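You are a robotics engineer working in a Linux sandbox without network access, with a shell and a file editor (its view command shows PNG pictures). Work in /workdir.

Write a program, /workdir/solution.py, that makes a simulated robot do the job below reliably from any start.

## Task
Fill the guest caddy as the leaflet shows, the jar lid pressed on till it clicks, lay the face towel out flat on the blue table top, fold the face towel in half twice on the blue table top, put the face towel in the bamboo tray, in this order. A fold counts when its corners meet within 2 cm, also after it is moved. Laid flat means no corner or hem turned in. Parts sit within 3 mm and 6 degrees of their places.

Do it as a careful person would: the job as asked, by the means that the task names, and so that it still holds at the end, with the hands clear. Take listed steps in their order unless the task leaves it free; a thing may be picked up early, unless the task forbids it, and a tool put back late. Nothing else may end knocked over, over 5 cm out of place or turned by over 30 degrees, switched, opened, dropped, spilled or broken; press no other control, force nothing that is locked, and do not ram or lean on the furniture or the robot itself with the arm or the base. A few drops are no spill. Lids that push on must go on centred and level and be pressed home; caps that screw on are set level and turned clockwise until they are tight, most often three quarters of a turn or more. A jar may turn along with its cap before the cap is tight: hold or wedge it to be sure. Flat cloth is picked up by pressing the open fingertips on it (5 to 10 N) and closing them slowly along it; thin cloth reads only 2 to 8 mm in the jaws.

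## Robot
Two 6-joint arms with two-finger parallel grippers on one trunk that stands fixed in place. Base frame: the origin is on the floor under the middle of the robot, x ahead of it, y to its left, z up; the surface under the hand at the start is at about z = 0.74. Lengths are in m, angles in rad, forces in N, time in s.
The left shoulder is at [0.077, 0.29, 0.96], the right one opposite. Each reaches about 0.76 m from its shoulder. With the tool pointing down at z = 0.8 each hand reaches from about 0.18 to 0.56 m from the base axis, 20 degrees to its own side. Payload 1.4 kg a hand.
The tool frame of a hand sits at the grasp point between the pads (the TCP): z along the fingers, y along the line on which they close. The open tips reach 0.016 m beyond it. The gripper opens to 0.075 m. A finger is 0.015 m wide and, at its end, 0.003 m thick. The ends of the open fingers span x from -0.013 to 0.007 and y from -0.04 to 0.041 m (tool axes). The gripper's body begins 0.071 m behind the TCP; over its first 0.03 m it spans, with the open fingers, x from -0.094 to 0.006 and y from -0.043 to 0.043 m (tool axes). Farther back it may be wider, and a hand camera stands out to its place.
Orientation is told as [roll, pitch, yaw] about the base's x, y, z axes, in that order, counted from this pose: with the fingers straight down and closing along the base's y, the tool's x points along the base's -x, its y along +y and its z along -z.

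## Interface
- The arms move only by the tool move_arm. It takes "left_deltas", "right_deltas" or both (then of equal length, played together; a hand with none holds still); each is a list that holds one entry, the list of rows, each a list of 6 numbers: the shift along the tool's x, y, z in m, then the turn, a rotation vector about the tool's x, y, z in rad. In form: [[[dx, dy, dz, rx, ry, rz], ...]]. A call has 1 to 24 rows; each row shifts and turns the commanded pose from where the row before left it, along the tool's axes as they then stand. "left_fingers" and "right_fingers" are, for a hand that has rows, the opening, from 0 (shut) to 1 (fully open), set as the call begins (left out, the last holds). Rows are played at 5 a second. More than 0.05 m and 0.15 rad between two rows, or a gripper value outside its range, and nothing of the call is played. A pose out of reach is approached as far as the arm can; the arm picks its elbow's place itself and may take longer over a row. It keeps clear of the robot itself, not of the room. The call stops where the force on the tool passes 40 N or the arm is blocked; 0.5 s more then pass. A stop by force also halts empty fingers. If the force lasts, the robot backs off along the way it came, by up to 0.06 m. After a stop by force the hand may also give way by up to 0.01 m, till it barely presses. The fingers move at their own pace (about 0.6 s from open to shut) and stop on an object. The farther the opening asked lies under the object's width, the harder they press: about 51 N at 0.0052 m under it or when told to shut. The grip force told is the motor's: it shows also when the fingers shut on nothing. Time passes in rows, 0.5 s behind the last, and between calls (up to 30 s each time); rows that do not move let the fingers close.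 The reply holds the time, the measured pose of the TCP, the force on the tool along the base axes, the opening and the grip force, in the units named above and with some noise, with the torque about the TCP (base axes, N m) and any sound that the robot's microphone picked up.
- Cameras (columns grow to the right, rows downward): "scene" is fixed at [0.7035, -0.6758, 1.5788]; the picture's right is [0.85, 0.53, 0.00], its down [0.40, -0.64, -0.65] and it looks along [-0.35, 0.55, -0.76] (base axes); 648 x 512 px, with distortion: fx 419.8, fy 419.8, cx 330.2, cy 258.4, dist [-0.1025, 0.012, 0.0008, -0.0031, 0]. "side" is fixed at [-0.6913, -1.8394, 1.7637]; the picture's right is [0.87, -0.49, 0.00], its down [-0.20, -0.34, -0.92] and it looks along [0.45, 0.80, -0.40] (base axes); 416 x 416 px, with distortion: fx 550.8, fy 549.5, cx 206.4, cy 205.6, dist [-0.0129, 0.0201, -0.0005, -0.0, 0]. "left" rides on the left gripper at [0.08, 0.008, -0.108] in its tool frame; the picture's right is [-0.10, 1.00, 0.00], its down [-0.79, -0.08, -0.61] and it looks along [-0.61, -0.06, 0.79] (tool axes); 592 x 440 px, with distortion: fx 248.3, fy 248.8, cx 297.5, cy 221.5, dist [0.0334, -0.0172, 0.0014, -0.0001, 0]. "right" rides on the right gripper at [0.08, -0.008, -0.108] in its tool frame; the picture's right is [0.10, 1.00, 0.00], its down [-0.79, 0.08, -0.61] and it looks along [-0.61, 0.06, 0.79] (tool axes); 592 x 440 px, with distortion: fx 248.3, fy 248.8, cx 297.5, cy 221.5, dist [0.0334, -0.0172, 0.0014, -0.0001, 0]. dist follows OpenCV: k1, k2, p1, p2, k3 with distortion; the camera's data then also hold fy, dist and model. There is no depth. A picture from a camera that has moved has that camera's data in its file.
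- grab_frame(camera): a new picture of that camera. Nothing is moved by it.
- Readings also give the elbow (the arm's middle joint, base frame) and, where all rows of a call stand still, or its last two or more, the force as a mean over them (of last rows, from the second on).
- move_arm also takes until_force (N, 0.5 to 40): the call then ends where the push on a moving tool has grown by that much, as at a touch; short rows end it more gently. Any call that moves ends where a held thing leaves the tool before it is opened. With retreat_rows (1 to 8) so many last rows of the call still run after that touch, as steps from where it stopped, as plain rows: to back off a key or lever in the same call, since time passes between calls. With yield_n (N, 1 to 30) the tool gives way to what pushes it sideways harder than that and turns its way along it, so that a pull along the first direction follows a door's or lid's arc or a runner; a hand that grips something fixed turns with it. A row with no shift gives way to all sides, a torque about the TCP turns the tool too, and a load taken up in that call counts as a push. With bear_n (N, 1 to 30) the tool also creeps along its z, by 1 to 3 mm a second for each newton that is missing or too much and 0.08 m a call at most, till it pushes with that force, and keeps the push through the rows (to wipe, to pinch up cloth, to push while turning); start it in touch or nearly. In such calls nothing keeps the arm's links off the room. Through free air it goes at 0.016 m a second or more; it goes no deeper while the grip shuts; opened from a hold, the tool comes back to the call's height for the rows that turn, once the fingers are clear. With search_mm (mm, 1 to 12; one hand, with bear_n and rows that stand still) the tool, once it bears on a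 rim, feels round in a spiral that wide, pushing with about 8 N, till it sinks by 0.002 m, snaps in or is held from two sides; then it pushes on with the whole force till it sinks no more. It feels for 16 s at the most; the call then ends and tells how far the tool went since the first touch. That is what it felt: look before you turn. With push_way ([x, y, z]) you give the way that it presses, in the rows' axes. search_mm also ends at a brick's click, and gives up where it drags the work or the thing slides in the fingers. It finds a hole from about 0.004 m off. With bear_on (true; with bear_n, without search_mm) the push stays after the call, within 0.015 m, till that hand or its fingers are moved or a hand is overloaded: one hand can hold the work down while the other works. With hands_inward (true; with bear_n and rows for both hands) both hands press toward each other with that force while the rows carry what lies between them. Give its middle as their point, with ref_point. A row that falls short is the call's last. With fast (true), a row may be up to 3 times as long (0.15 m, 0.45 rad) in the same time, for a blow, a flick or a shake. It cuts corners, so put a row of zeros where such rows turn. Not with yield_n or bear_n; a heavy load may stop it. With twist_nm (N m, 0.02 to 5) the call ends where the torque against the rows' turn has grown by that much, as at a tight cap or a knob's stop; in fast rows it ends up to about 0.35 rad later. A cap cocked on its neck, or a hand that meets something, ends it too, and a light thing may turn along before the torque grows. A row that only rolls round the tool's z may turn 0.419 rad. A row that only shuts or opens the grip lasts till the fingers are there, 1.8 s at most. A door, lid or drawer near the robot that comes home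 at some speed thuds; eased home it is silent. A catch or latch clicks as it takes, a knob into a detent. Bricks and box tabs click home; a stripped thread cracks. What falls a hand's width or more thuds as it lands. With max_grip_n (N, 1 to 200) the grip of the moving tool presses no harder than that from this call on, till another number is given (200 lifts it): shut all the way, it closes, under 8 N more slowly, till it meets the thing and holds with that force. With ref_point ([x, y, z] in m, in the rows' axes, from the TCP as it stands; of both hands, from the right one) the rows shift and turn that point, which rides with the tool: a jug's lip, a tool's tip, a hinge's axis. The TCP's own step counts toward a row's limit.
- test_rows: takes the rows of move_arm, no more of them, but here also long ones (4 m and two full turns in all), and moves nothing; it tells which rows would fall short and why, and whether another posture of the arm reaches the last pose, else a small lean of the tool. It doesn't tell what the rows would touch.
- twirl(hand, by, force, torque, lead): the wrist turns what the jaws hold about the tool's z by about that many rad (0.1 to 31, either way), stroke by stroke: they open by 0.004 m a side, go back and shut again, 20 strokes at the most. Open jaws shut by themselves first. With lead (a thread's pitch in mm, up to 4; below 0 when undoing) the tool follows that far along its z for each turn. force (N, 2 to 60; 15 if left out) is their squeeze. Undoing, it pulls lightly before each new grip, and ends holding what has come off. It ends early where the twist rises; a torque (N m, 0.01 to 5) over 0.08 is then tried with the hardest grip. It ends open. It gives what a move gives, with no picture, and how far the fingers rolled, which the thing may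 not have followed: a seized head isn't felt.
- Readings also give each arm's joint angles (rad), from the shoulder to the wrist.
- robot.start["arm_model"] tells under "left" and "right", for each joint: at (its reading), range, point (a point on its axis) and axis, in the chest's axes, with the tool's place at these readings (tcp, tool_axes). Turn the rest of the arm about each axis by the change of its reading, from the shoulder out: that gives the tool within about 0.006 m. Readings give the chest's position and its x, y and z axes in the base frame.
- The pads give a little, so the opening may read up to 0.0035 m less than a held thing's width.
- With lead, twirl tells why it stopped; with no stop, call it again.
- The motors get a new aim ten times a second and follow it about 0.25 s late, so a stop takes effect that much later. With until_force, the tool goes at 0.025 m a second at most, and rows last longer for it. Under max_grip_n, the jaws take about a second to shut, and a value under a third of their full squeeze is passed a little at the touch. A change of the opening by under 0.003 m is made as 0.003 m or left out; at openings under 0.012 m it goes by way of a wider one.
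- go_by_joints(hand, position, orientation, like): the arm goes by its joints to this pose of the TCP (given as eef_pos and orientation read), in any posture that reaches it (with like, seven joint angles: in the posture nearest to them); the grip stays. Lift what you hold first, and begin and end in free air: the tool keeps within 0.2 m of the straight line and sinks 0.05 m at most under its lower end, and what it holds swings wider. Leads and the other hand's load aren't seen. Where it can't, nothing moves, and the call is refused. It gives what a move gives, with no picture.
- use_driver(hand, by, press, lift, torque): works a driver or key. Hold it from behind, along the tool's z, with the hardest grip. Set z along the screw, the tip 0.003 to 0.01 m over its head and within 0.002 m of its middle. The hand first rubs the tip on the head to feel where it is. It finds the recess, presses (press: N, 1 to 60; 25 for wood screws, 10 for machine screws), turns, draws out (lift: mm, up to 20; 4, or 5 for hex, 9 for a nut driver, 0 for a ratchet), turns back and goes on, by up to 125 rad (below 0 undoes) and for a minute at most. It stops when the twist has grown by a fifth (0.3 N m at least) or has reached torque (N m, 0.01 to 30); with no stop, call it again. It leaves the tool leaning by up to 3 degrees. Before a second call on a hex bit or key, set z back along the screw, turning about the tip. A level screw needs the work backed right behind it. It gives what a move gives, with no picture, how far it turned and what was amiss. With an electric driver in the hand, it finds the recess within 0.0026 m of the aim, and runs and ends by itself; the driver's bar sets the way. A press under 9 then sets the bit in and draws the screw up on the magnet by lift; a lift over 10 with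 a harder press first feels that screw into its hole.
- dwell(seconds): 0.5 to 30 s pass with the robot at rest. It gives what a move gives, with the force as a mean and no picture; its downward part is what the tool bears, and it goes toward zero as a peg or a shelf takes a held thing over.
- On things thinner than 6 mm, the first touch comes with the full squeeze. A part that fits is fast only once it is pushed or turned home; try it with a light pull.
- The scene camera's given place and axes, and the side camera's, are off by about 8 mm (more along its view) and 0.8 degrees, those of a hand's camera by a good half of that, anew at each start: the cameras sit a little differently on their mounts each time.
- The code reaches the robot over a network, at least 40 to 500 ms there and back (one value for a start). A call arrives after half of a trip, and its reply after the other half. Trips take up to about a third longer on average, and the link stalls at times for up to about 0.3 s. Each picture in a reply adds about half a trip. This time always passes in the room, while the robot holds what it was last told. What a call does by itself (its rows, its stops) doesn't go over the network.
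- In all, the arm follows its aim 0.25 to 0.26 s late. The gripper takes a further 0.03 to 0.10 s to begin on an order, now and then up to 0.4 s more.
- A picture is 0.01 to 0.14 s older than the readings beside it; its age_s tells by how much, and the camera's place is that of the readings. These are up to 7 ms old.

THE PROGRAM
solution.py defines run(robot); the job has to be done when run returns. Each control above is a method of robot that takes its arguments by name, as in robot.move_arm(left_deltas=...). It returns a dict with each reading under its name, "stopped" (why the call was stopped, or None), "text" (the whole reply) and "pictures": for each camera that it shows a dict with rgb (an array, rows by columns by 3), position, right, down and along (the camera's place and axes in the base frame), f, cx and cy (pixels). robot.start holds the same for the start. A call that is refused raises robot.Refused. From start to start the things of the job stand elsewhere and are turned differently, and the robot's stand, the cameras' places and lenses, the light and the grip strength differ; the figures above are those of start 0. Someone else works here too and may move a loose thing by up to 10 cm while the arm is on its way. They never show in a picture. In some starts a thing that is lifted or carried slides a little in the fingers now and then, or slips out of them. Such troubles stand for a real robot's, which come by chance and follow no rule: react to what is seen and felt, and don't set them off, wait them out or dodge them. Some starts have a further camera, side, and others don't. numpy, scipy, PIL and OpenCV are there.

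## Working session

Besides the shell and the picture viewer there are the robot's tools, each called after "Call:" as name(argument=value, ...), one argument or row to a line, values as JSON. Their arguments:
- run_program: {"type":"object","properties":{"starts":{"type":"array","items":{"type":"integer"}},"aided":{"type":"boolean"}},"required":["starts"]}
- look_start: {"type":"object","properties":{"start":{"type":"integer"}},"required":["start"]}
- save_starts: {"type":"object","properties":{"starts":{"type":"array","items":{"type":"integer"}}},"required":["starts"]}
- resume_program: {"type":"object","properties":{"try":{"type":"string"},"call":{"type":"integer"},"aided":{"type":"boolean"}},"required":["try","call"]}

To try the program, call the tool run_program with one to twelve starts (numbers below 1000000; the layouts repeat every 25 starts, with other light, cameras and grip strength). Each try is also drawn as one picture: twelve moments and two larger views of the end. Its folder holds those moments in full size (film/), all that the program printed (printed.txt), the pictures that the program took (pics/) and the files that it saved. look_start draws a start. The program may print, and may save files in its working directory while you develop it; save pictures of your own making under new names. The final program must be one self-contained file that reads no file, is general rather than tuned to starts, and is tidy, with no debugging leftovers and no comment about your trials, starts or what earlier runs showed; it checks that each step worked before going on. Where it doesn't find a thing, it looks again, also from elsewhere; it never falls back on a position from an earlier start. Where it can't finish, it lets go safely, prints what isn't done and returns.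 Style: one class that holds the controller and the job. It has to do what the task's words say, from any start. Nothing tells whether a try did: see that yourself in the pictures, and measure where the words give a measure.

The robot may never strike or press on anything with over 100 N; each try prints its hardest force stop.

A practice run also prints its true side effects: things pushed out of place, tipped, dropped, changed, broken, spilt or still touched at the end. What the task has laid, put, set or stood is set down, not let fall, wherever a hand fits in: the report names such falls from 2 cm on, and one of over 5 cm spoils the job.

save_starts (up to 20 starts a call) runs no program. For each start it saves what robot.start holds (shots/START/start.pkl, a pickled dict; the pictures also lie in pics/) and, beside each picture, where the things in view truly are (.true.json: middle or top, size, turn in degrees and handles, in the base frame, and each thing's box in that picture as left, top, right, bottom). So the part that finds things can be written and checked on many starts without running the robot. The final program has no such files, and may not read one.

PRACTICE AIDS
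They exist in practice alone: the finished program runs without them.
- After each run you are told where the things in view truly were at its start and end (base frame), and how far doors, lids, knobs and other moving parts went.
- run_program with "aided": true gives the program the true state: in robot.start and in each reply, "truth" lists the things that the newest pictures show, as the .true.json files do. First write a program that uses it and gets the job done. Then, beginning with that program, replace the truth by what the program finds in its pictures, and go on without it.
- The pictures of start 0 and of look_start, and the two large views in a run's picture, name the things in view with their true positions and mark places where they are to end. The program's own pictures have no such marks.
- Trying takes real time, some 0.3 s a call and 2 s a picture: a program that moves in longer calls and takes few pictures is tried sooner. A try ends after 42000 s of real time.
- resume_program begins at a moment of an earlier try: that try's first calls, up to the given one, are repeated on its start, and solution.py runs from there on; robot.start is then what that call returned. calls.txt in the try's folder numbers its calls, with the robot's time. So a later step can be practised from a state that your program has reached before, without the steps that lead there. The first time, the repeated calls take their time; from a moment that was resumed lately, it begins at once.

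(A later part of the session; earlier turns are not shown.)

```bash
cd /workdir/dev; cat > t_sh3.py <<'E'
from t_held import *
def tab(n,H):
    F=[fit_closely(h.v,n,h.th.p,h.th.axes,np.diag([0.004,0.004,1e-4,0.004,0.004,0.0007])**2,h.hidden) for h in H]
    return 'tab %.2f min %.2f dz %.1f'%(np.mean([f.share for f in F]),min(f.share for f in F),1000*np.mean([f.twist[5] for f in F]))
n='bottle'; hs=[h for h in loads('held',n) if h.first and h.tilt<=1]; hs=[h for h in hs if h.r!='051_3' or h.k<150]; H=loads('tab',n)[::2]
V=[[(.0157,0),(.0157,.066)],[(.0157,0),(.0157,.066),(.01,.072)],[(.0154,0),(.016,.02),(.016,.046),(.0157,.066),(.01,.072)],[(.0152,0),(.0158,.02),(.0158,.066),(.01,.072)],
[(.0145,0),(.0157,.0015),(.0157,.066),(.01,.072)],[(.0145,0),(.016,.0015),(.016,.065),(.01,.072)],[(.015,0),(.016,.02),(.016,.065),(.01,.072)],[(.014,0),(.0158,.002),(.0158,.065),(.01,.072)]]
for b in V[int(sys.argv[1])::2]:
    SHAPES[n].bodies=[np.vstack([circle(*c) for c in b]),np.vstack([circle(.0098,.07),circle(.0098,.0885)])]
    E=report(f'{b} {tab(n,H)}',hs,[.01,.015,.02,.002,.0007,.003]); print('    ',np.sort(E[:,0]).round(1))
E
python t_sh3.py 0 > /tmp/o1 & python t_sh3.py 1 > /tmp/o2; wait; cat /tmp/o1 /tmp/o2 | sed 's/  */ /g'; ./lg.sh 051 '.' 190 5 | awk -F'[][ ]' '($2>=52 && $2<=72) || ($2>=150 && $2<=182)' | grep -v 'see_held\|grip'
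```

```text
[(0.0157, 0), (0.0157, 0.066)] tab 0.74 min 0.65 dz 0.6 18 err [ 0.4 -0.1 0.6] [1.6 0.5 1.8] tilt -2.0 4.0 count 60.0 share 0.82 min 0.59
 [-1.1 -1. -0.8 -0.4 -0.3 0. 0. 0.1 0.3 0.5 0.6 0.7 1.1 1.3 2. 3.1 3.5 4.9]
[(0.0154, 0), (0.016, 0.02), (0.016, 0.046), (0.0157, 0.066), (0.01, 0.072)] tab 0.79 min 0.67 dz 0.6 18 err [ 0.4 -0.1 0.4] [1.4 0.4 1.4] tilt 6.0 5.0 count 59.0 share 0.82 min 0.74
 [-0.5 -0.5 -0.3 -0.2 -0.1 0. 0.3 0.4 0.4 0.4 0.7 0.7 1. 1. 1.1 2.7 3.7 4.4]
[(0.0145, 0), (0.0157, 0.0015), (0.0157, 0.066), (0.01, 0.072)] tab 0.73 min 0.58 dz 0.6 18 err [-0.3 -0.1 0.9] [1.2 0.4 1.5] tilt 3.0 5.0 count 58.0 share 0.81 min 0.64
 [-1.5 -1.3 -1.1 -1. -1. -0.9 -0.8 -0.5 -0.3 -0.2 -0.1 -0. 0.2 0.6 0.9 0.9 2.3 3.3]
[(0.015, 0), (0.016, 0.02), (0.016, 0.065), (0.01, 0.072)] tab 0.74 min 0.69 dz 0.5 18 err [ 0. -0. 0.6] [1.2 0.4 1.4] tilt 8.0 5.0 count 59.0 share 0.81 min 0.73
 [-1. -1. -0.8 -0.6 -0.6 -0.4 -0.3 -0.2 -0.1 0.1 0.3 0.3 0.3 0.6 0.6 1.6 2.1 3.8]
[(0.0157, 0), (0.0157, 0.066), (0.01, 0.072)] tab 0.74 min 0.65 dz 0.6 18 err [ 0.2 -0.1 0.6] [1.5 0.4 1.5] tilt -2.0 4.0 count 60.0 share 0.82 min 0.68
 [-1.1 -1. -0.8 -0.5 -0.3 -0.3 0. 0. 0.1 0.3 0.4 0.6 0.7 1.1 1.3 2.1 3. 4.9]
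[(0.0152, 0), (0.0158, 0.02), (0.0158, 0.066), (0.01, 0.072)] tab 0.75 min 0.63 dz 0.6 18 err [-0. -0.1 0.6] [1.2 0.4 1.4] tilt 4.0 4.0 count 61.0 share 0.85 min 0.74
 [-1.2 -1. -0.9 -0.8 -0.7 -0.7 -0.3 -0.1 -0.1 0. 0.1 0.2 0.5 0.6 0.6 1.6 1.7 4. ]
[(0.0145, 0), (0.016, 0.0015), (0.016, 0.065), (0.01, 0.072)] tab 0.77 min 0.63 dz 0.4 18 err [ 0.7 -0.1 0.1] [1.4 0.4 1.6] tilt 6.0 6.0 count 56.0 share 0.78 min 0.63
 [-0.9 -0.5 -0.1 0. 0. 0.1 0.3 0.3 0.7 0.8 0.9 0.9 1. 1.4 1.7 2.8 3.5 4.9]
[(0.014, 0), (0.0158, 0.002), (0.0158, 0.065), (0.01, 0.072)] tab 0.74 min 0.61 dz 0.6 18 err [-0. -0.1 0.8] [1.4 0.4 1.7] tilt 6.0 5.0 count 57.0 share 0.80 min 0.68
 [-1.7 -1.4 -1. -0.9 -0.8 -0.7 -0.6 -0.4 -0.1 0.1 0.1 0.2 0.4 0.6 0.8 2.1 2.8 3.5]
[52 81] fit_part soap [4.3,1.2,0.0] -0.7deg share 0.70 n 76 []
[53 83] settle tries 0 err [-1.0,0.2,1.8] from [-1.0,0.2,1.8] 
[54 83] fit_part soap [5.8,2.3,0.0] -1.4deg share 0.55 n 59 []
[57 93] move carry [[589,507,783],[589,507,821],[579,269,821]]
[68 115] TROUBLE in insert the caddy does not stay in sight
[69 115] SCENE [('mug',[432.0,379.0,782.0],0),('jar',[437.0,261.0,767.0],0),('dish',[580.0,259.0,761.0],0),('bottle',[424.0,136.0,784.0],0),('soap',[425.0,291.0,1026.0],8),('lid',[360.0,222.
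[151 250] settle tries 4 err [-0.3,-0.7,0.6] from [-1.0,-1.6,-1.4] T [-7.0,2.5,16.5] yaw -85 tilt 1
[152 252] go press 3.0 err [0.7,-0.4,1.2] F [-3.4  0.7  4.7] T [-5.0,2.5,7.5] yaw -85 tilt 0
[153 254] go press 12.0 err [-1.0,-1.8,-5.7] F [ 3.6  0.4 12.4] T [-6.0,0.5,-1.5] yaw -86 tilt 13
[154 256] go press 18.0 err [-0.7,-0.2,-3.4] F [ 3.1  0.  21.8] T [-5.0,0.5,-1.5] yaw -86 tilt 13
[155 258] go press 24.0 err [-1.6,1.8,-3.0] F [-3.  -0.1 25.7] T [-5.0,0.5,-1.5] yaw -86 tilt 13
[156 260] go press 30.0 err [-0.7,-2.9,-6.9] F [-1.   0.2 29.3] T [-4.0,0.5,-1.5] yaw -85 tilt 11
[157 261] goes_home lid False
[168 274] settle tries 5 err [0.9,-0.7,1.2] from [-0.3,-0.9,1.3] T [-7.0,1.5,19.5] yaw -86 tilt 1
[169 276] go press 3.0 err [2.0,1.5,-0.0] F [3.9 0.7 3.8] T [-6.0,1.5,6.5] yaw -85 tilt 2
[170 278] go press 12.0 err [1.0,-0.7,-6.5] F [ 4.5 -0.4 13.2] T [-4.0,0.5,-1.5] yaw -85 tilt 12
[171 279] go press 18.0 err [-0.5,0.0,-2.9] F [-5.2 -1.3 17.8] T [-4.0,0.5,-1.5] yaw -85 tilt 12
[172 281] go press 24.0 err [-1.3,-0.1,-3.3] F [ 2.3  0.4 27. ] T [-4.0,0.5,-1.5] yaw -85 tilt 11
[173 283] go press 30.0 err [-2.3,-0.8,-5.8] F [ 2.  -0.6 29.2] T [-5.0,0.5,-1.5] yaw -85 tilt 12
[174 285] goes_home lid False
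[177 287] TROUBLE in move the left hand cannot reach [0.577 0.323 0.84 ]
[178 287] SCENE [('mug',[432.0,379.0,782.0],0),('jar',[579.0,324.0,775.0],0),('dish',[579.0,259.0,761.0],0),('bottle',[424.0,136.0,784.0],0),('soap',[578.0,260.0,775.0],0),('lid',[571.0,325.
```

```bash
cd /workdir; ls; ls dev dev/src 2>/dev/null | head -150; wc -l dev/src/*.py src/*.py 2>/dev/null; cat dev/build.sh
```

```text
__pycache__
dev
pics
runs
shots
solution.py
src
start0
view
dev:
base.py
build.sh
cam.py
colstat.py
drops.py
e1.py
e2.py
e3.py
ed.py
errm.py
f1p.py
f2.py
firsts.py
fits.pkl
folds.py
harness.py
hp.py
lays.py
ld.py
lg.sh
lib.py
mk_held.py
mk_tab.py
montage.py
pics.py
rs.py
see.sh
seq.sh
sights.py
sim.py
smoke.py
snaps.sh
spy.py
src_050
src_old_api
stack.py
t_a.py
t_arms.py
t_cl.py
t_cl2.py
t_cor.py
t_dry.py
t_err.py
t_filt.py
t_fing.py
t_flip.py
t_fric.py
t_hang.py
t_heap.py
t_held.py
t_held2.py
t_held3.py
t_hv.py
t_kp.py
t_lag.py
t_lag2.py
t_lag3.py
t_lay.py
t_lays.py
t_leaf.py
t_low.py
t_miss.py
t_near.py
t_ov.py
t_own.py
t_pe.py
t_pin.py
t_plan.py
t_plan2.py
t_plan3.py
t_press.py
t_put.py
t_raw.py
t_res.py
t_right.py
t_room.py
t_sc.py
t_seat.py
t_self.py
t_self2.py
t_self3.py
t_sh2.py
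t_sh3.py
t_shape.py
t_slip.py
t_top.py
t_tp.py
t_tr.py
t_tr2.py
t_tw.py
t_two.py
tt.py
v0.py
x1.py
x10.py
x11.py
x12.py
x13.py
x14.py
x2.py
x20.py
x21.py
x3.py
x4.py
x5.py
x6.py
x7.py
x8.py
x9.py
xc.py
xr.py
xt.py
xw.py
    27 src/00_head.py
   130 src/10_geom.py
   109 src/20_shapes.py
   318 src/30_vision.py
   200 src/35_cloth.py
   123 src/37_body.py
   216 src/50_core.py
   130 src/55_move.py
   138 src/57_plan.py
   116 src/60_find.py
   313 src/65_parts.py
   485 src/70_towel.py
    30 src/90_job.py
  2335 total
#!/bin/bash
# usage: build.sh [experiment files...]; with none: the clean solution
cd /workdir
if [ $# -eq 0 ]; then cat src/*.py > solution.py; else cat src/*.py dev/harness.py "$@" > solution.py; fi
python -m py_compile solution.py && wc -l solution.py
```

```bash
cd /workdir; cat src/00_head.py src/10_geom.py src/20_shapes.py
```

```text
"""Fills the guest caddy, then lays the face towel flat, folds it twice and puts it in the tray.

All poses are in the base frame.  The arms' readings and the cameras' mounts are a few degrees
off, so one Kalman filter learns their errors from the outlines of the caddy and the tray; each
grasp and each insertion is then aimed from a picture taken just before it.
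"""
from contextlib import suppress
from functools import partial
from itertools import permutations, product
from types import SimpleNamespace as Record

import cv2
import numpy as np
from scipy.ndimage import gaussian_filter, gaussian_filter1d, map_coordinates, maximum_filter1d
from scipy.spatial.distance import cdist
from scipy.spatial.transform import Rotation

TABLE = 0.74
UP = np.array([0.0, 0.0, 1.0])
OPENING = 0.075
HANDS = ("left", "right")
SIDE = {"left": 1.0, "right": -1.0}
OTHER = {"left": "right", "right": "left"}


class Trouble(Exception):
    """A step that cannot be done as things stand."""


# ---------------------------------------------------------------------------- geometry

DOWN = np.diag([-1.0, 1.0, -1.0])


def rot(vector):
    return cv2.Rodrigues(np.array(vector, float))[0]


def rotvec(matrix):
    return Rotation.from_matrix(matrix).as_rotvec()


def yawed(angle):
    return rot([0.0, 0.0, angle])


def tool_axes(yaw=0.0, pitch=0.0, roll=0.0):
    """Axes of a hand that faces the way of yaw; its fingers point ahead by pitch, left by roll."""
    return yawed(yaw) @ rot([roll, 0.0, 0.0]) @ rot([0.0, -pitch, 0.0]) @ DOWN


def heading(vector):
    return float(np.arctan2(vector[1], vector[0]))


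def yaw_of(axes):
    """The way that a hand faces, or that a standing or lying thing points."""
    return heading(axes[:, 1]) - np.pi / 2


def wrap(angle, period=2 * np.pi):
    return (angle + period / 2) % period - period / 2


def norm(vector):
    return np.linalg.norm(vector, axis=-1)


def unit(vector):
    return vector / np.maximum(norm(vector), 1e-12)[..., None]


def skew(v):
    return np.array([[0.0, -v[2], v[1]], [v[2], 0.0, -v[0]], [-v[1], v[0], 0.0]])


def at(xy, z):
    return np.array([xy[0], xy[1], z], float)


def turned_left(xy):
    return np.stack([-xy[..., 1], xy[..., 0]], -1)


def ring(half_x, half_y, corner, z, count=32):
    """Points round a rectangle with rounded corners; a circle where all three sizes agree."""
    angles = (np.arange(count) + 0.5) * 2 * np.pi / count
    way = np.column_stack([np.cos(angles), np.sin(angles)])
    xy = np.sign(way) * [half_x - corner, half_y - corner] + corner * way
    return np.column_stack([xy, np.full(count, z)])


def circle(radius, z):
    return ring(radius, radius, radius, z)


def resampled(points, step, closed=True):
    """Evenly spread points along a polyline, and its direction at each."""
    ends = np.roll(points, -1, 0) if closed else points[1:]
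    starts = points[:len(ends)]
    lengths = norm(ends - starts)
    run = np.concatenate([[0.0], np.cumsum(lengths)])
    where = np.arange(step / 2, run[-1], step)
    i = np.searchsorted(run, where, side="right") - 1
    ways = unit(ends - starts)[i]
    return starts[i] + ways * (where - run[i])[:, None], ways


def chain(model, chest):
    """The arm's six joints as lines in the base frame."""
    used = [i for i, axis in enumerate(model["axis"]) if any(axis)]
    return Record(
        used=used, zero=np.array(model["at"])[used], limits=np.array(model["range"])[used],
        points=np.array(model["point"])[used] + chest, axes=unit(np.array(model["axis"])[used]),
        tcp=np.array(model["tcp"]) + chest, tool=rot(rotvec(np.array(model["tool_axes"]).T)))


def forward(arm, q):
    """TCP, tool axes, joint points and joint axes at the angles q."""
    turn, shift = np.eye(3), np.zeros(3)
    points, axes = np.empty((6, 3)), np.empty((6, 3))
    for i in range(6):
        points[i], axes[i] = turn @ arm.points[i] + shift, turn @ arm.axes[i]
        turn = turn @ rot(arm.axes[i] * (q[i] - arm.zero[i]))
        shift = points[i] - turn @ arm.points[i]
    return turn @ arm.tcp + shift, turn @ arm.tool, points, axes


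def jacobian(tcp, points, axes):
    """Turn and shift of the TCP (six rows) for each joint (six columns)."""
    return np.vstack([axes.T, np.cross(axes, tcp - points).T])


def inverse(arm, p, axes, q, margin=0.0):
    """Joint angles for a pose, starting from q, and by how much they miss it."""
    weight = np.array([0.3, 0.3, 0.3, 1.0, 1.0, 1.0])
    low, high = arm.limits[:, 0] + margin, arm.limits[:, 1] - margin
    miss = np.inf
    for _ in range(40):
        tcp, tool, points, lines = forward(arm, q)
        error = weight * np.concatenate([cv2.Rodrigues(axes @ tool.T)[0].ravel(), p - tcp])
        before, miss = miss, norm(error)
        if miss < 5e-5 or abs(before - miss) < 1e-3 * miss:
            break
        slope = weight[:, None] * jacobian(tcp, points, lines)
        step = np.linalg.solve(slope.T @ slope + 1e-4 * np.eye(6), slope.T @ error)
        q = np.clip(q + step * min(1.0, 0.5 / np.abs(step).max()), low, high)
    return q, miss


def reach(arm, p, axes, margin=0.0):
    """Like inverse, from the arm's usual posture turned towards the pose."""
    swing = heading(p - arm.points[0]) - heading(arm.tcp - arm.points[0])
    q = arm.zero.copy()
    q[0] += swing * arm.axes[0, 2]
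    q[5] = wrap(q[5] + (heading(axes[:, 1]) - heading(arm.tool[:, 1]) - swing) * arm.axes[5, 2])
    return inverse(arm, p, axes, q, margin)


# ---------------------------------------------------------------------------- the things

# Colours as log(red / green) and log(blue / green), counted from the table's, with their spread.
COLOURS = {
    "table": (0.0, 0.0, 0.075, 0.075), "white": (0.125, -0.16, 0.09, 0.11),
    "wood": (0.3, -0.53, 0.17, 0.24), "towel": (0.32, -1.15, 0.25, 0.33),
    "pink": (0.45, -0.04, 0.19, 0.16), "purple": (0.35, 0.32, 0.21, 0.28),
    "teal": (-0.65, -0.07, 0.42, 0.18), "dark teal": (-1.05, -0.04, 0.35, 0.25),
    "green": (-0.28, -0.54, 0.22, 0.27),
}


def shape(colours, bodies, size, lines=(), period=None):
    """A thing as convex bodies (their corners), with edges that are bright on their left side.

    size is half its length along x and y, and its height; period is the least turn that
    leaves it looking the same, or None for a round thing.
    """
    edges = [resampled(line, 0.004) for line in lines] or [(np.empty((0, 3)), np.empty((0, 3)))]
    return Record(colours=colours, bodies=[np.vstack(body) for body in bodies], period=period,
                  size=np.array(size), sunk=-1.0, edges=np.vstack([e[0] for e in edges]),
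                  ways=np.vstack([e[1] for e in edges]))


# Where each part belongs: along the caddy's y, and the height of its foot over the table.
SEATS = {"dish": (-0.0315, 0.008), "soap": (-0.0315, 0.024), "jar": (0.0335, 0.008),
         "lid": (0.0335, 0.0545), "bottle": (-0.0945, 0.008), "mug": (0.0935, 0.008)}
RECESSES = {"dish": (0.0367, 0.0267, 0.0005), "jar": (0.0226,) * 3, "bottle": (0.0167,) * 3,
            "mug": (0.0247,) * 3}
SHAPES = {
    "caddy": shape(["wood"], [[ring(0.048, 0.13, 0.0, z, 4) for z in (0.0, 0.022)]],
                   (0.048, 0.13, 0.022), period=2 * np.pi,
                   lines=[ring(0.048, 0.13, 0.0, 0.022, 4)]
                   + [ring(*size, 0.0205)[::-1] + [0, SEATS[part][0], 0]
                      for part, size in RECESSES.items()]),
    "tray": shape(["wood"], [[ring(0.105, 0.105, 0.011, z) for z in (0.0, 0.022)]],
                  (0.105, 0.105, 0.022), period=np.pi / 2,
                  lines=[ring(0.105, 0.105, 0.011, 0.022), ring(0.1, 0.1, 0.007, 0.022)[::-1]]),
    "dish": shape(["white"], [[ring(0.0359, 0.0259, 0.003, z, 16) for z in (0.001, 0.0253)]],
                  (0.036, 0.026, 0.026), period=np.pi),
    "soap": shape(["pink"], [[ring(0.0279 - d, 0.0184 - d, 0.0065 - d, z, 16) for d, z in
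                              ((0.003, 0.0), (0.0, 0.004), (0.0, 0.018), (0.003, 0.022))]],
                  (0.028, 0.0185, 0.022), period=np.pi),
    "jar": shape(["white"], [[circle(0.0218, 0.001), circle(0.0218, 0.043)],
                             [circle(0.0194, 0.043), circle(0.0194, 0.0535)]],
                 (0.022, 0.022, 0.054)),
    "lid": shape(["purple"], [[circle(0.0227, 0.0), circle(0.0227, 0.013), circle(0.0212, 0.0145)]],
                 (0.023, 0.023, 0.015)),
    "bottle": shape(["green", "white"], [[circle(0.0157, 0.0), circle(0.0157, 0.066)],
                                         [circle(0.01, 0.07), circle(0.01, 0.0885)]],
                    (0.016, 0.016, 0.089)),
    "mug": shape(["teal", "dark teal"], [[circle(0.0239, 0.0), circle(0.0268, 0.085)]],
                 (0.027, 0.027, 0.085)),
}


def hold(name, height, depth, grips, bed=("caddy",), force=25.0):
    """How a part is held: the height of the fingers' lowest corner over its foot, how deep it
    goes into its seat, and what the fingers may come near to there.  Each grip is a width, a turn
    of the hand from the part's x, and how far the fingers are beside the part's middle."""
    grips = [Record(width=width, turn=turn, aside=aside, rights=False) for width, turn, aside in grips]
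    return Record(height=height, depth=depth, bed=bed, force=force, grips=grips,
                  righting=Record(**{**vars(grips[0]), "rights": True}),
                  rise=SHAPES[name].size[2] - height + 0.03)


HOLDS = {"dish": hold("dish", 0.017, 0.014, [(0.052, 0.0, 0.0)] + [
             (0.004, turn, side * aside) for turn, aside in ((0.0, 0.024), (np.pi / 2, 0.034))
             for side in (1, -1)], force=35.0),
         "soap": hold("soap", 0.011, 0.01, [(0.037, 0.0, 0.0), (0.056, np.pi / 2, 0.0)],
                      ("caddy", "dish")),
         "jar": hold("jar", 0.028, 0.014, [(0.044, 0.0, 0.0)]),
         "lid": hold("lid", 0.004, 0.008, [(0.046, 0.0, 0.0)], ("jar",), 45.0),
         "bottle": hold("bottle", 0.042, 0.014, [(0.032, 0.0, 0.0)]),
         "mug": hold("mug", 0.064, 0.014, [(0.053, 0.0, 0.0)])}
# What still shows of a part that has sunk into its seat.
SHAPES.update({"sunken " + name: Record(**{**vars(SHAPES[name]), "sunk": part.depth, "bodies": [
    np.maximum(body, [-1.0, -1.0, part.depth]) for body in SHAPES[name].bodies]})
    for name, part in HOLDS.items() if name != "lid"})
TOPPLES = ("jar", "bottle", "mug")
ROOMY = 0.004   # a gap beside the hand that its errors seldom use up
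# Where a part is tried in turn, beside where its seat seems to be, in the hand's x and y.
NUDGES = 0.0015 * np.array([(0, 0), (0, 0), (1, 0), (-1, 0), (0, 1), (0, -1)])

# The open finger on the side of +y as its camera sees it: up the back, over the tip, down the pad.
FINGER_LINE = np.array([
    [0.006, 0.0523, -0.0289], [0.006, 0.0478, -0.0189], [0.006, 0.0444, -0.0089],
    [0.006, 0.0428, 0.0011], [0.007, 0.0401, 0.0111], [0.0072, 0.0375, 0.0111],
    [-0.007, 0.0375, 0.0111], [-0.0146, 0.0375, 0.0031], [-0.0275, 0.0376, -0.0149]])


def posed(name, pose, z, lying=False):
    """A thing with its middle over the pose's x and y; it stands at the level z, or lies there
    with its top the way of the pose's yaw."""
    if not lying:
        return Record(p=at(pose, z), axes=yawed(pose[2]))
    radius, _, length = SHAPES[name].size
    axes = yawed(pose[2]) @ rot([0.0, np.pi / 2, 0.0])
    return Record(p=at(pose, z + radius - 0.0007) - axes[:, 2] * length / 2, axes=axes)


def lies(thing):
    return bool(thing.axes[2, 2] < 0.5)


def on_table(x, y):
    return 0.12 < x < 0.85 and -0.8 < y < 0.7
```

```bash
cd /workdir; cat src/30_vision.py
```

```text
# ---------------------------------------------------------------------------- pictures

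def make_view(picture):
    """A picture with its lens and its camera's place; axes holds right, down and along as rows."""
    axes = np.array([picture["right"], picture["down"], picture["along"]], float)
    matrix = np.array([[picture["f"], 0.0, picture["cx"]],
                       [0.0, picture.get("fy", picture["f"]), picture["cy"]], [0.0, 0.0, 1.0]])
    return Record(rgb=np.asarray(picture["rgb"], np.float32), matrix=matrix,
                  dist=np.array(picture.get("dist", np.zeros(5)), float),
                  place=np.array(picture["position"], float), axes=rot(rotvec(axes)), masks={})


def project(view, points):
    local = (points - view.place) @ view.axes.T
    depth = np.maximum(local[..., 2], norm(local[..., :2]) / 8 + 1e-6)
    x, y = local[..., 0] / depth, local[..., 1] / depth
    k1, k2, p1, p2, k3 = view.dist
    r2 = np.minimum(x * x + y * y, 2.6)
    radial = 1 + r2 * (k1 + r2 * (k2 + r2 * k3))
    xy = np.stack([x * radial + 2 * p1 * x * y + p2 * (r2 + 2 * x * x),
                   y * radial + 2 * p2 * x * y + p1 * (r2 + 2 * y * y)], -1)
    return xy * np.diag(view.matrix)[:2] + view.matrix[:2, 2]


def on_plane(view, pixels, z):
    """Where the rays through the pixels meet the level z."""
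    xy = cv2.undistortPoints(np.array(pixels, float).reshape(-1, 1, 2), view.matrix, view.dist)
    rays = np.column_stack([xy[:, 0], np.ones(len(xy))]) @ view.axes
    return view.place + rays * ((z - view.place[2]) / np.minimum(rays[:, 2:], -1e-3))


def sample(image, pixels, outside=0.0):
    """The image at the given places, an array of shape (n, 2) or (n, m, 2)."""
    pixels = np.asarray(pixels, np.float32)
    grid = pixels.reshape(len(pixels), -1, 2)
    values = cv2.remap(image, grid[..., 0], grid[..., 1], cv2.INTER_LINEAR,
                       borderMode=cv2.BORDER_CONSTANT, borderValue=(outside,) * 3)
    return values.reshape(pixels.shape[:-1] + image.shape[2:])


def in_picture(view, pixels, border=3):
    size = np.array(view.rgb.shape[1::-1])
    return ((pixels >= border) & (pixels < size - border)).all(-1)


def glare(view):
    """The share of the picture's upper half that is overexposed."""
    return (view.rgb[:len(view.rgb) // 2, :, 1] > 250).mean()


def table_colour(view):
    """The colour of the table top in this picture, or None where too little of it shows."""
    grid = np.mgrid[0.3:0.6:0.006, -0.45:0.5:0.006].reshape(2, -1).T
    pixels = project(view, np.column_stack([grid, np.full(len(grid), TABLE)]))
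    pixels = pixels[in_picture(view, pixels)]
    if len(pixels) < 300:
        return None
    colours = sample(cv2.blur(view.rgb, (3, 3)), pixels) + 4
    chroma = np.log(colours[:, [0, 2]] / colours[:, [1]])
    bluish = (chroma[:, 1] - chroma[:, 0] > -0.08) & (chroma[:, 0] > -0.35) \
        & (chroma[:, 0] < 0.12) & (chroma[:, 1] < 0.25) & (colours[:, 1] > 75)
    if bluish.sum() < max(250, 0.3 * len(pixels)):
        return None
    middle = np.median(chroma[bluish], 0)
    return np.median(colours[bluish & (norm(chroma - middle) < 0.06)], 0)


def balance(view, table):
    """Gives the view its colours as counted from the table's, and marks what is dark grey."""
    logs = np.log((cv2.GaussianBlur(view.rgb, (0, 0), 0.9) + 4) / table.astype(np.float32))
    view.red, view.blue = logs[..., 0] - logs[..., 1], logs[..., 2] - logs[..., 1]
    view.light = logs[..., 1]
    grey = (np.abs(view.red - 0.1) < 0.2) & (np.abs(view.blue + 0.12) < 0.22)
    dark = (grey & (view.light < -0.75)).astype(np.uint8)
    view.dark = cv2.morphologyEx(dark, cv2.MORPH_OPEN, np.ones((3, 3), np.uint8))


def colour_mask(view, colours):
    """How well each pixel agrees with one of the colours, from 0 to 1."""
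    for colour in colours:
        if colour not in view.masks:
            red, blue, red_spread, blue_spread = COLOURS[colour]
            redder, bluer = view.red - red, view.blue - blue
            if colour in ("wood", "towel", "white"):
                # Channels at their limit make warm colours look greyer than they are.
                redder -= np.minimum(redder, 0.0) * (view.rgb[..., 0] > 248)
                bluer -= np.clip(bluer, 0.0, 0.22) * (view.rgb[..., 1] > 250)
            far = (redder / red_spread) ** 2 + (bluer / blue_spread) ** 2
            view.masks[colour] = ((1 - view.dark) / (1 + far ** 3)).astype(np.float32)
    return np.maximum.reduce([view.masks[colour] for colour in colours])


def draw_bodies(canvas, view, bodies, p, axes, corner=(0, 0)):
    for body in bodies:
        hull = cv2.convexHull((project(view, body @ axes.T + p) - corner).astype(np.float32))
        cv2.fillConvexPoly(canvas, np.round(hull * 8).astype(np.int32), 1, shift=3)


def hidden_by(view, things, grow=3):
    """Mask of the hand and of the things, each given as (name, place, axes)."""
    canvas = view.own.copy()
    for name, p, axes in things:
        draw_bodies(canvas, view, SHAPES[name].bodies, p, axes)
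    return cv2.dilate(canvas, np.ones((2 * grow + 1,) * 2, np.uint8))


def own_colours(view, name, p, axes, hidden):
    """Like colour_mask, for the colours that tell a thing near this pose from its surroundings."""
    canvas = np.zeros_like(hidden)
    draw_bodies(canvas, view, SHAPES[name].bodies, p, axes)
    core = cv2.erode(canvas, np.ones((11, 11), np.uint8))
    near, far = (cv2.dilate(canvas, np.ones((size, size), np.uint8)) for size in (7, 41))
    bins = tuple(np.clip(values / step + 24, 0, 47).astype(int)
                 for values, step in ((view.red, 0.04), (view.blue, 0.05), (view.light, 0.2)))
    counts = np.zeros((2, 48, 48, 48), np.float32)
    for count, region in zip(counts, (core, far - near)):
        np.add.at(count, tuple(values[region > hidden] for values in bins), 1.0)
    inside, outside = gaussian_filter(counts, (0.0, 0.7, 0.7, 0.7))
    return (inside / (inside + outside + 0.3))[bins]


def overlap(view, name, mask, hidden, p, axes):
    """How well the thing at this pose covers the mask (1 at best), and how much of it shows."""
    pixels = project(view, np.vstack(SHAPES[name].bodies) @ axes.T + p)
    low, high = np.floor(pixels.min(0)).astype(int) - 6, np.ceil(pixels.max(0)).astype(int) + 7
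    first, last = np.maximum(low, 0), np.minimum(high, mask.shape[::-1])
    if (last - first < 8).any():
        return -1.0, 0.0
    canvas = np.zeros((last - first)[::-1], np.uint8)
    draw_bodies(canvas, view, SHAPES[name].bodies, p, axes, first)
    window = np.s_[first[1]:last[1], first[0]:last[0]]
    free = 1 - hidden[window]
    inside = (canvas & free).astype(bool)
    around = (cv2.dilate(canvas, np.ones((9, 9), np.uint8)) & free).astype(bool) & ~inside
    area = cv2.contourArea(cv2.convexHull(pixels.astype(np.float32)))
    shown = inside.sum() / max(area, canvas.sum(), 1.0)
    if shown < 0.3 or around.sum() < 10:
        return -1.0, shown
    return float(mask[window][inside].mean() - mask[window][around].mean()), shown


def locate(view, name, seeds, hidden, z=TABLE, lying=False):
    """The pose near one of the seeds (x, y, yaw) at which the thing fits best."""
    mask = colour_mask(view, SHAPES[name].colours)
    lever = SHAPES[name].size[:2].max()
    moves = np.diag([1.0, 1.0, 1.0 / lever])[:3 if SHAPES[name].period or lying else 2]

    def score(pose):
        thing = posed(name, pose, z, lying)
        value, shown = overlap(view, name, mask, hidden, thing.p, thing.axes)
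        return value - 0.3 * max(0.0, 0.8 - shown)

    def climb(value, pose, steps):
        for step in steps:
            for _ in range(8):
                tries = [pose + sign * step * move for move in moves for sign in (1, -1)]
                values = [score(other) for other in tries]
                if max(values) <= value:
                    break
                value, pose = max(values), tries[int(np.argmax(values))]
        return value, pose

    found = sorted(((score(seed), seed) for seed in np.array(seeds, float)), key=lambda f: -f[0])
    found = [climb(*f, (0.012, 0.006)) for f in found[:4] if f[0] > -0.9]
    if not found:
        return None
    value, pose = climb(*max(found, key=lambda f: f[0]), (0.003, 0.0015))
    return Record(**vars(posed(name, pose, z, lying)), seed=pose, score=value)


def blob_seeds(view, name, hidden, allowed, z=TABLE, lying=False):
    """Poses worth trying for a thing: the thick spots of its colour at allowed places."""
    model = SHAPES[name]
    mask = (colour_mask(view, model.colours[:1]) > 0.5) & (hidden == 0)
    mask = cv2.morphologyEx(mask.astype(np.uint8), cv2.MORPH_OPEN, np.ones((3, 3), np.uint8))
    count, _, stats, middles = cv2.connectedComponentsWithStats(mask)
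    pixels = [middles[i] for i in range(1, count) if stats[i, cv2.CC_STAT_AREA] > 25]
    depth = cv2.distanceTransform(mask, cv2.DIST_L2, 3)
    peaks = np.argwhere((depth > 3) & (depth >= cv2.dilate(depth, np.ones((13, 13)))))[:, ::-1]
    pixels += list(peaks[np.unique(peaks // 8, axis=0, return_index=True)[1]])
    if not pixels:
        return []
    yaws = np.arange(0.0, min(model.period or 0.1, np.pi), np.pi / 8)
    if lying:
        yaws = np.arange(0.0, 2 * np.pi, np.pi / 6)
    places = on_plane(view, pixels, z + (model.size[0] if lying else model.size[2] / 2))
    return [(x, y, yaw) for x, y, _ in places if allowed(x, y) for yaw in yaws]


def outline(view, name, p, axes):
    """Points on the thing's outline in this view, with the outward way at each in the picture."""
    bodies = [body @ axes.T + p for body in SHAPES[name].bodies]
    flats = [project(view, body).astype(np.float32) for body in bodies]
    orders = [cv2.convexHull(flat, returnPoints=False).ravel() for flat in flats]
    step = max(0.002, 2.5 * norm(p - view.place) / view.matrix[0, 0])
    points, normals = [], []
    for body, order in zip(bodies, orders):
        where, ways = resampled(body[order], step)
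        pixels = project(view, where)
        keep = (where - p) @ axes[:, 2] > SHAPES[name].sunk + 1e-4
        for flat, other in zip(flats, orders):
            if other is not order:
                keep &= [cv2.pointPolygonTest(flat[other], tuple(u), True) < -2 for u in pixels]
        points.append(where[keep])
        normals.append(-turned_left(unit(project(view, where + 1e-4 * ways) - pixels))[keep])
    return np.vstack(points), np.vstack(normals)


def bright_edges(view, name, p, axes):
    """Like outline, for the thing's inner edges; of a recess only the walls that face the view."""
    points, ways = SHAPES[name].edges @ axes.T + p, SHAPES[name].ways @ axes.T
    outward = np.cross(ways, axes[:, 2])
    sight = view.place - points
    facing = (sight * outward).sum(1) > 0.15 * (sight @ axes[:, 2])
    rim = SHAPES[name].edges[:, 2] > SHAPES[name].size[2] - 1e-4
    points, ways = points[facing | rim], ways[facing | rim]
    return points, turned_left(unit(project(view, points + 1e-4 * ways) - project(view, points)))


def find_edges(view, pixels, normals, span, mask, hidden):
    """How far along each normal the edge lies, and a weight for it.

    With a mask the edge is where that colour ends; without, where the brightness drops.
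    """
    steps = np.arange(-span - 3, span + 3.01, 0.5)
    line = pixels[:, None] + steps[:, None] * normals[:, None]
    aside = turned_left(normals)[:, None]
    colours = sum(sample(view.rgb, line + shift * aside) for shift in (-1, 0, 1)) / 3
    drop = (colours[:, 4:-8] + colours[:, 5:-7] - colours[:, 7:-5] - colours[:, 8:-4]) / 2
    if mask is None:
        strength = (drop[..., 0] - 0.3 * drop[..., 2]) / 25
    else:
        share = sample(mask, line)
        ending = np.clip(share[:, :-12] - 0.8 * share[:, 12:], 0, 1)
        strength = ending * norm(drop) / 30 if span <= 3 else share[:, 3:-9] - share[:, 9:-3]
    steps = steps[6:-6]
    best = np.argmax((strength * (1 - 0.3 * (steps / span) ** 2))[:, 1:-1], 1) + 1
    a, b, c = (strength[np.arange(len(best)), best + i] for i in (-1, 0, 1))
    offsets = steps[best] + 0.5 * np.clip(0.5 * (a - c) / np.minimum(a - 2 * b + c, -1e-9), -1, 1)
    found = pixels + offsets[:, None] * normals
    shown = in_picture(view, found) & (sample(hidden, found, 1) == 0)
    return offsets, np.clip(1.5 * b - 0.15, 0, 1) * shown, shown


def fit_edges(view, edges_at, p, axes, spread, spans, hidden, start=None):
    """Turns and shifts a thing till its edges lie on the picture's.

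    edges_at(p, axes, span) lists (points, normals, mask).  spread is the covariance of the turn
    about p and the shift, as known before; start is a nearer pose to begin from.
    """
    prior = np.linalg.inv(spread)
    twist = np.zeros(6) if start is None else \
        np.concatenate([rotvec(start.axes @ axes.T), start.p - p])
    for span in spans:
        here, turned = p + twist[3:], rot(twist[:3]) @ axes
        groups = []
        for points, normals, mask in edges_at(here, turned, span):
            if len(points):
                pixels = project(view, points)
                moved = [np.cross(e, points - here) for e in np.eye(3)] + list(np.eye(3))
                slope = np.column_stack([
                    ((project(view, points + 1e-5 * m) - pixels) * normals).sum(1) / 1e-5
                    for m in moved])
                groups.append((slope, *find_edges(view, pixels, normals, span, mask, hidden)))
        slope, offsets, weights, shown = (np.concatenate(g) for g in zip(*groups))
        step, noise = np.zeros(6), 0.8 + 0.35 * (span - 2)
        for scale in (1.0, 0.6, 0.4, 0.3, 0.3):
            trust = weights / (1 + ((offsets - slope @ step) / (scale * span)) ** 2) ** 2
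            information = prior + slope.T @ (slope * trust[:, None]) / noise ** 2
            step = np.linalg.solve(information,
                                   slope.T @ (trust * offsets) / noise ** 2 - prior @ twist)
        twist = twist + step
    agree = (weights > 0.2) & (np.abs(offsets - slope @ step) < 0.8)
    return Record(p=p + twist[3:], axes=rot(twist[:3]) @ axes, twist=twist,
                  spread=np.linalg.inv(information), count=int(agree.sum()),
                  share=agree.sum() / max(shown.sum(), 1))


def fit_thing(view, name, p, axes, spread, hidden, start=None, mask=None):
    mask = colour_mask(view, SHAPES[name].colours) if mask is None else mask

    def edges_at(here, turned, span):
        if len(SHAPES[name].edges) and span <= 3:
            return [(*bright_edges(view, name, here, turned), None)]
        return [(*outline(view, name, here, turned), mask)]

    return fit_edges(view, edges_at, p, axes, spread, (7, 4, 3, 2, 2), hidden, start)


def fit_closely(view, name, p, axes, spread, hidden, shifts=(0.0,)):
    """The best fit of a part in a near view, begun at these shifts along the tool's x."""
    fits = []
    for shift in shifts:
        start = Record(p=p + shift * view.tool[:, 0], axes=axes)
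        for mask in (None, own_colours(view, name, start.p, axes, hidden)):
            fits.append(fit_thing(view, name, p, axes, spread, hidden, start, mask))
    best = max(fits, key=lambda fit: fit.count)
    fits.append(fit_thing(view, name, p, axes, spread, hidden, best,
                          own_colours(view, name, best.p, best.axes, hidden)))
    return max(fits[::-1], key=lambda fit: fit.count)


def fit_fingers(view, tcp, axes, spread):
    """The pose of the open hand as its own camera sees it."""
    mask = cv2.GaussianBlur(view.dark.astype(np.float32), (0, 0), 0.7)
    fingers = [resampled(line, 0.0012, closed=False)
               for line in (FINGER_LINE, FINGER_LINE[::-1] * [1, -1, 1])]
    where, ways = (np.vstack(part) for part in zip(*fingers))

    def edges_at(here, turned, span):
        points = where @ turned.T + here
        along = project(view, points + 1e-4 * ways @ turned.T) - project(view, points)
        return [(points, turned_left(unit(along)), mask)]

    return fit_edges(view, edges_at, tcp, axes, spread, (22, 14, 8, 4, 3, 2, 2),
                     np.zeros_like(view.dark))
```

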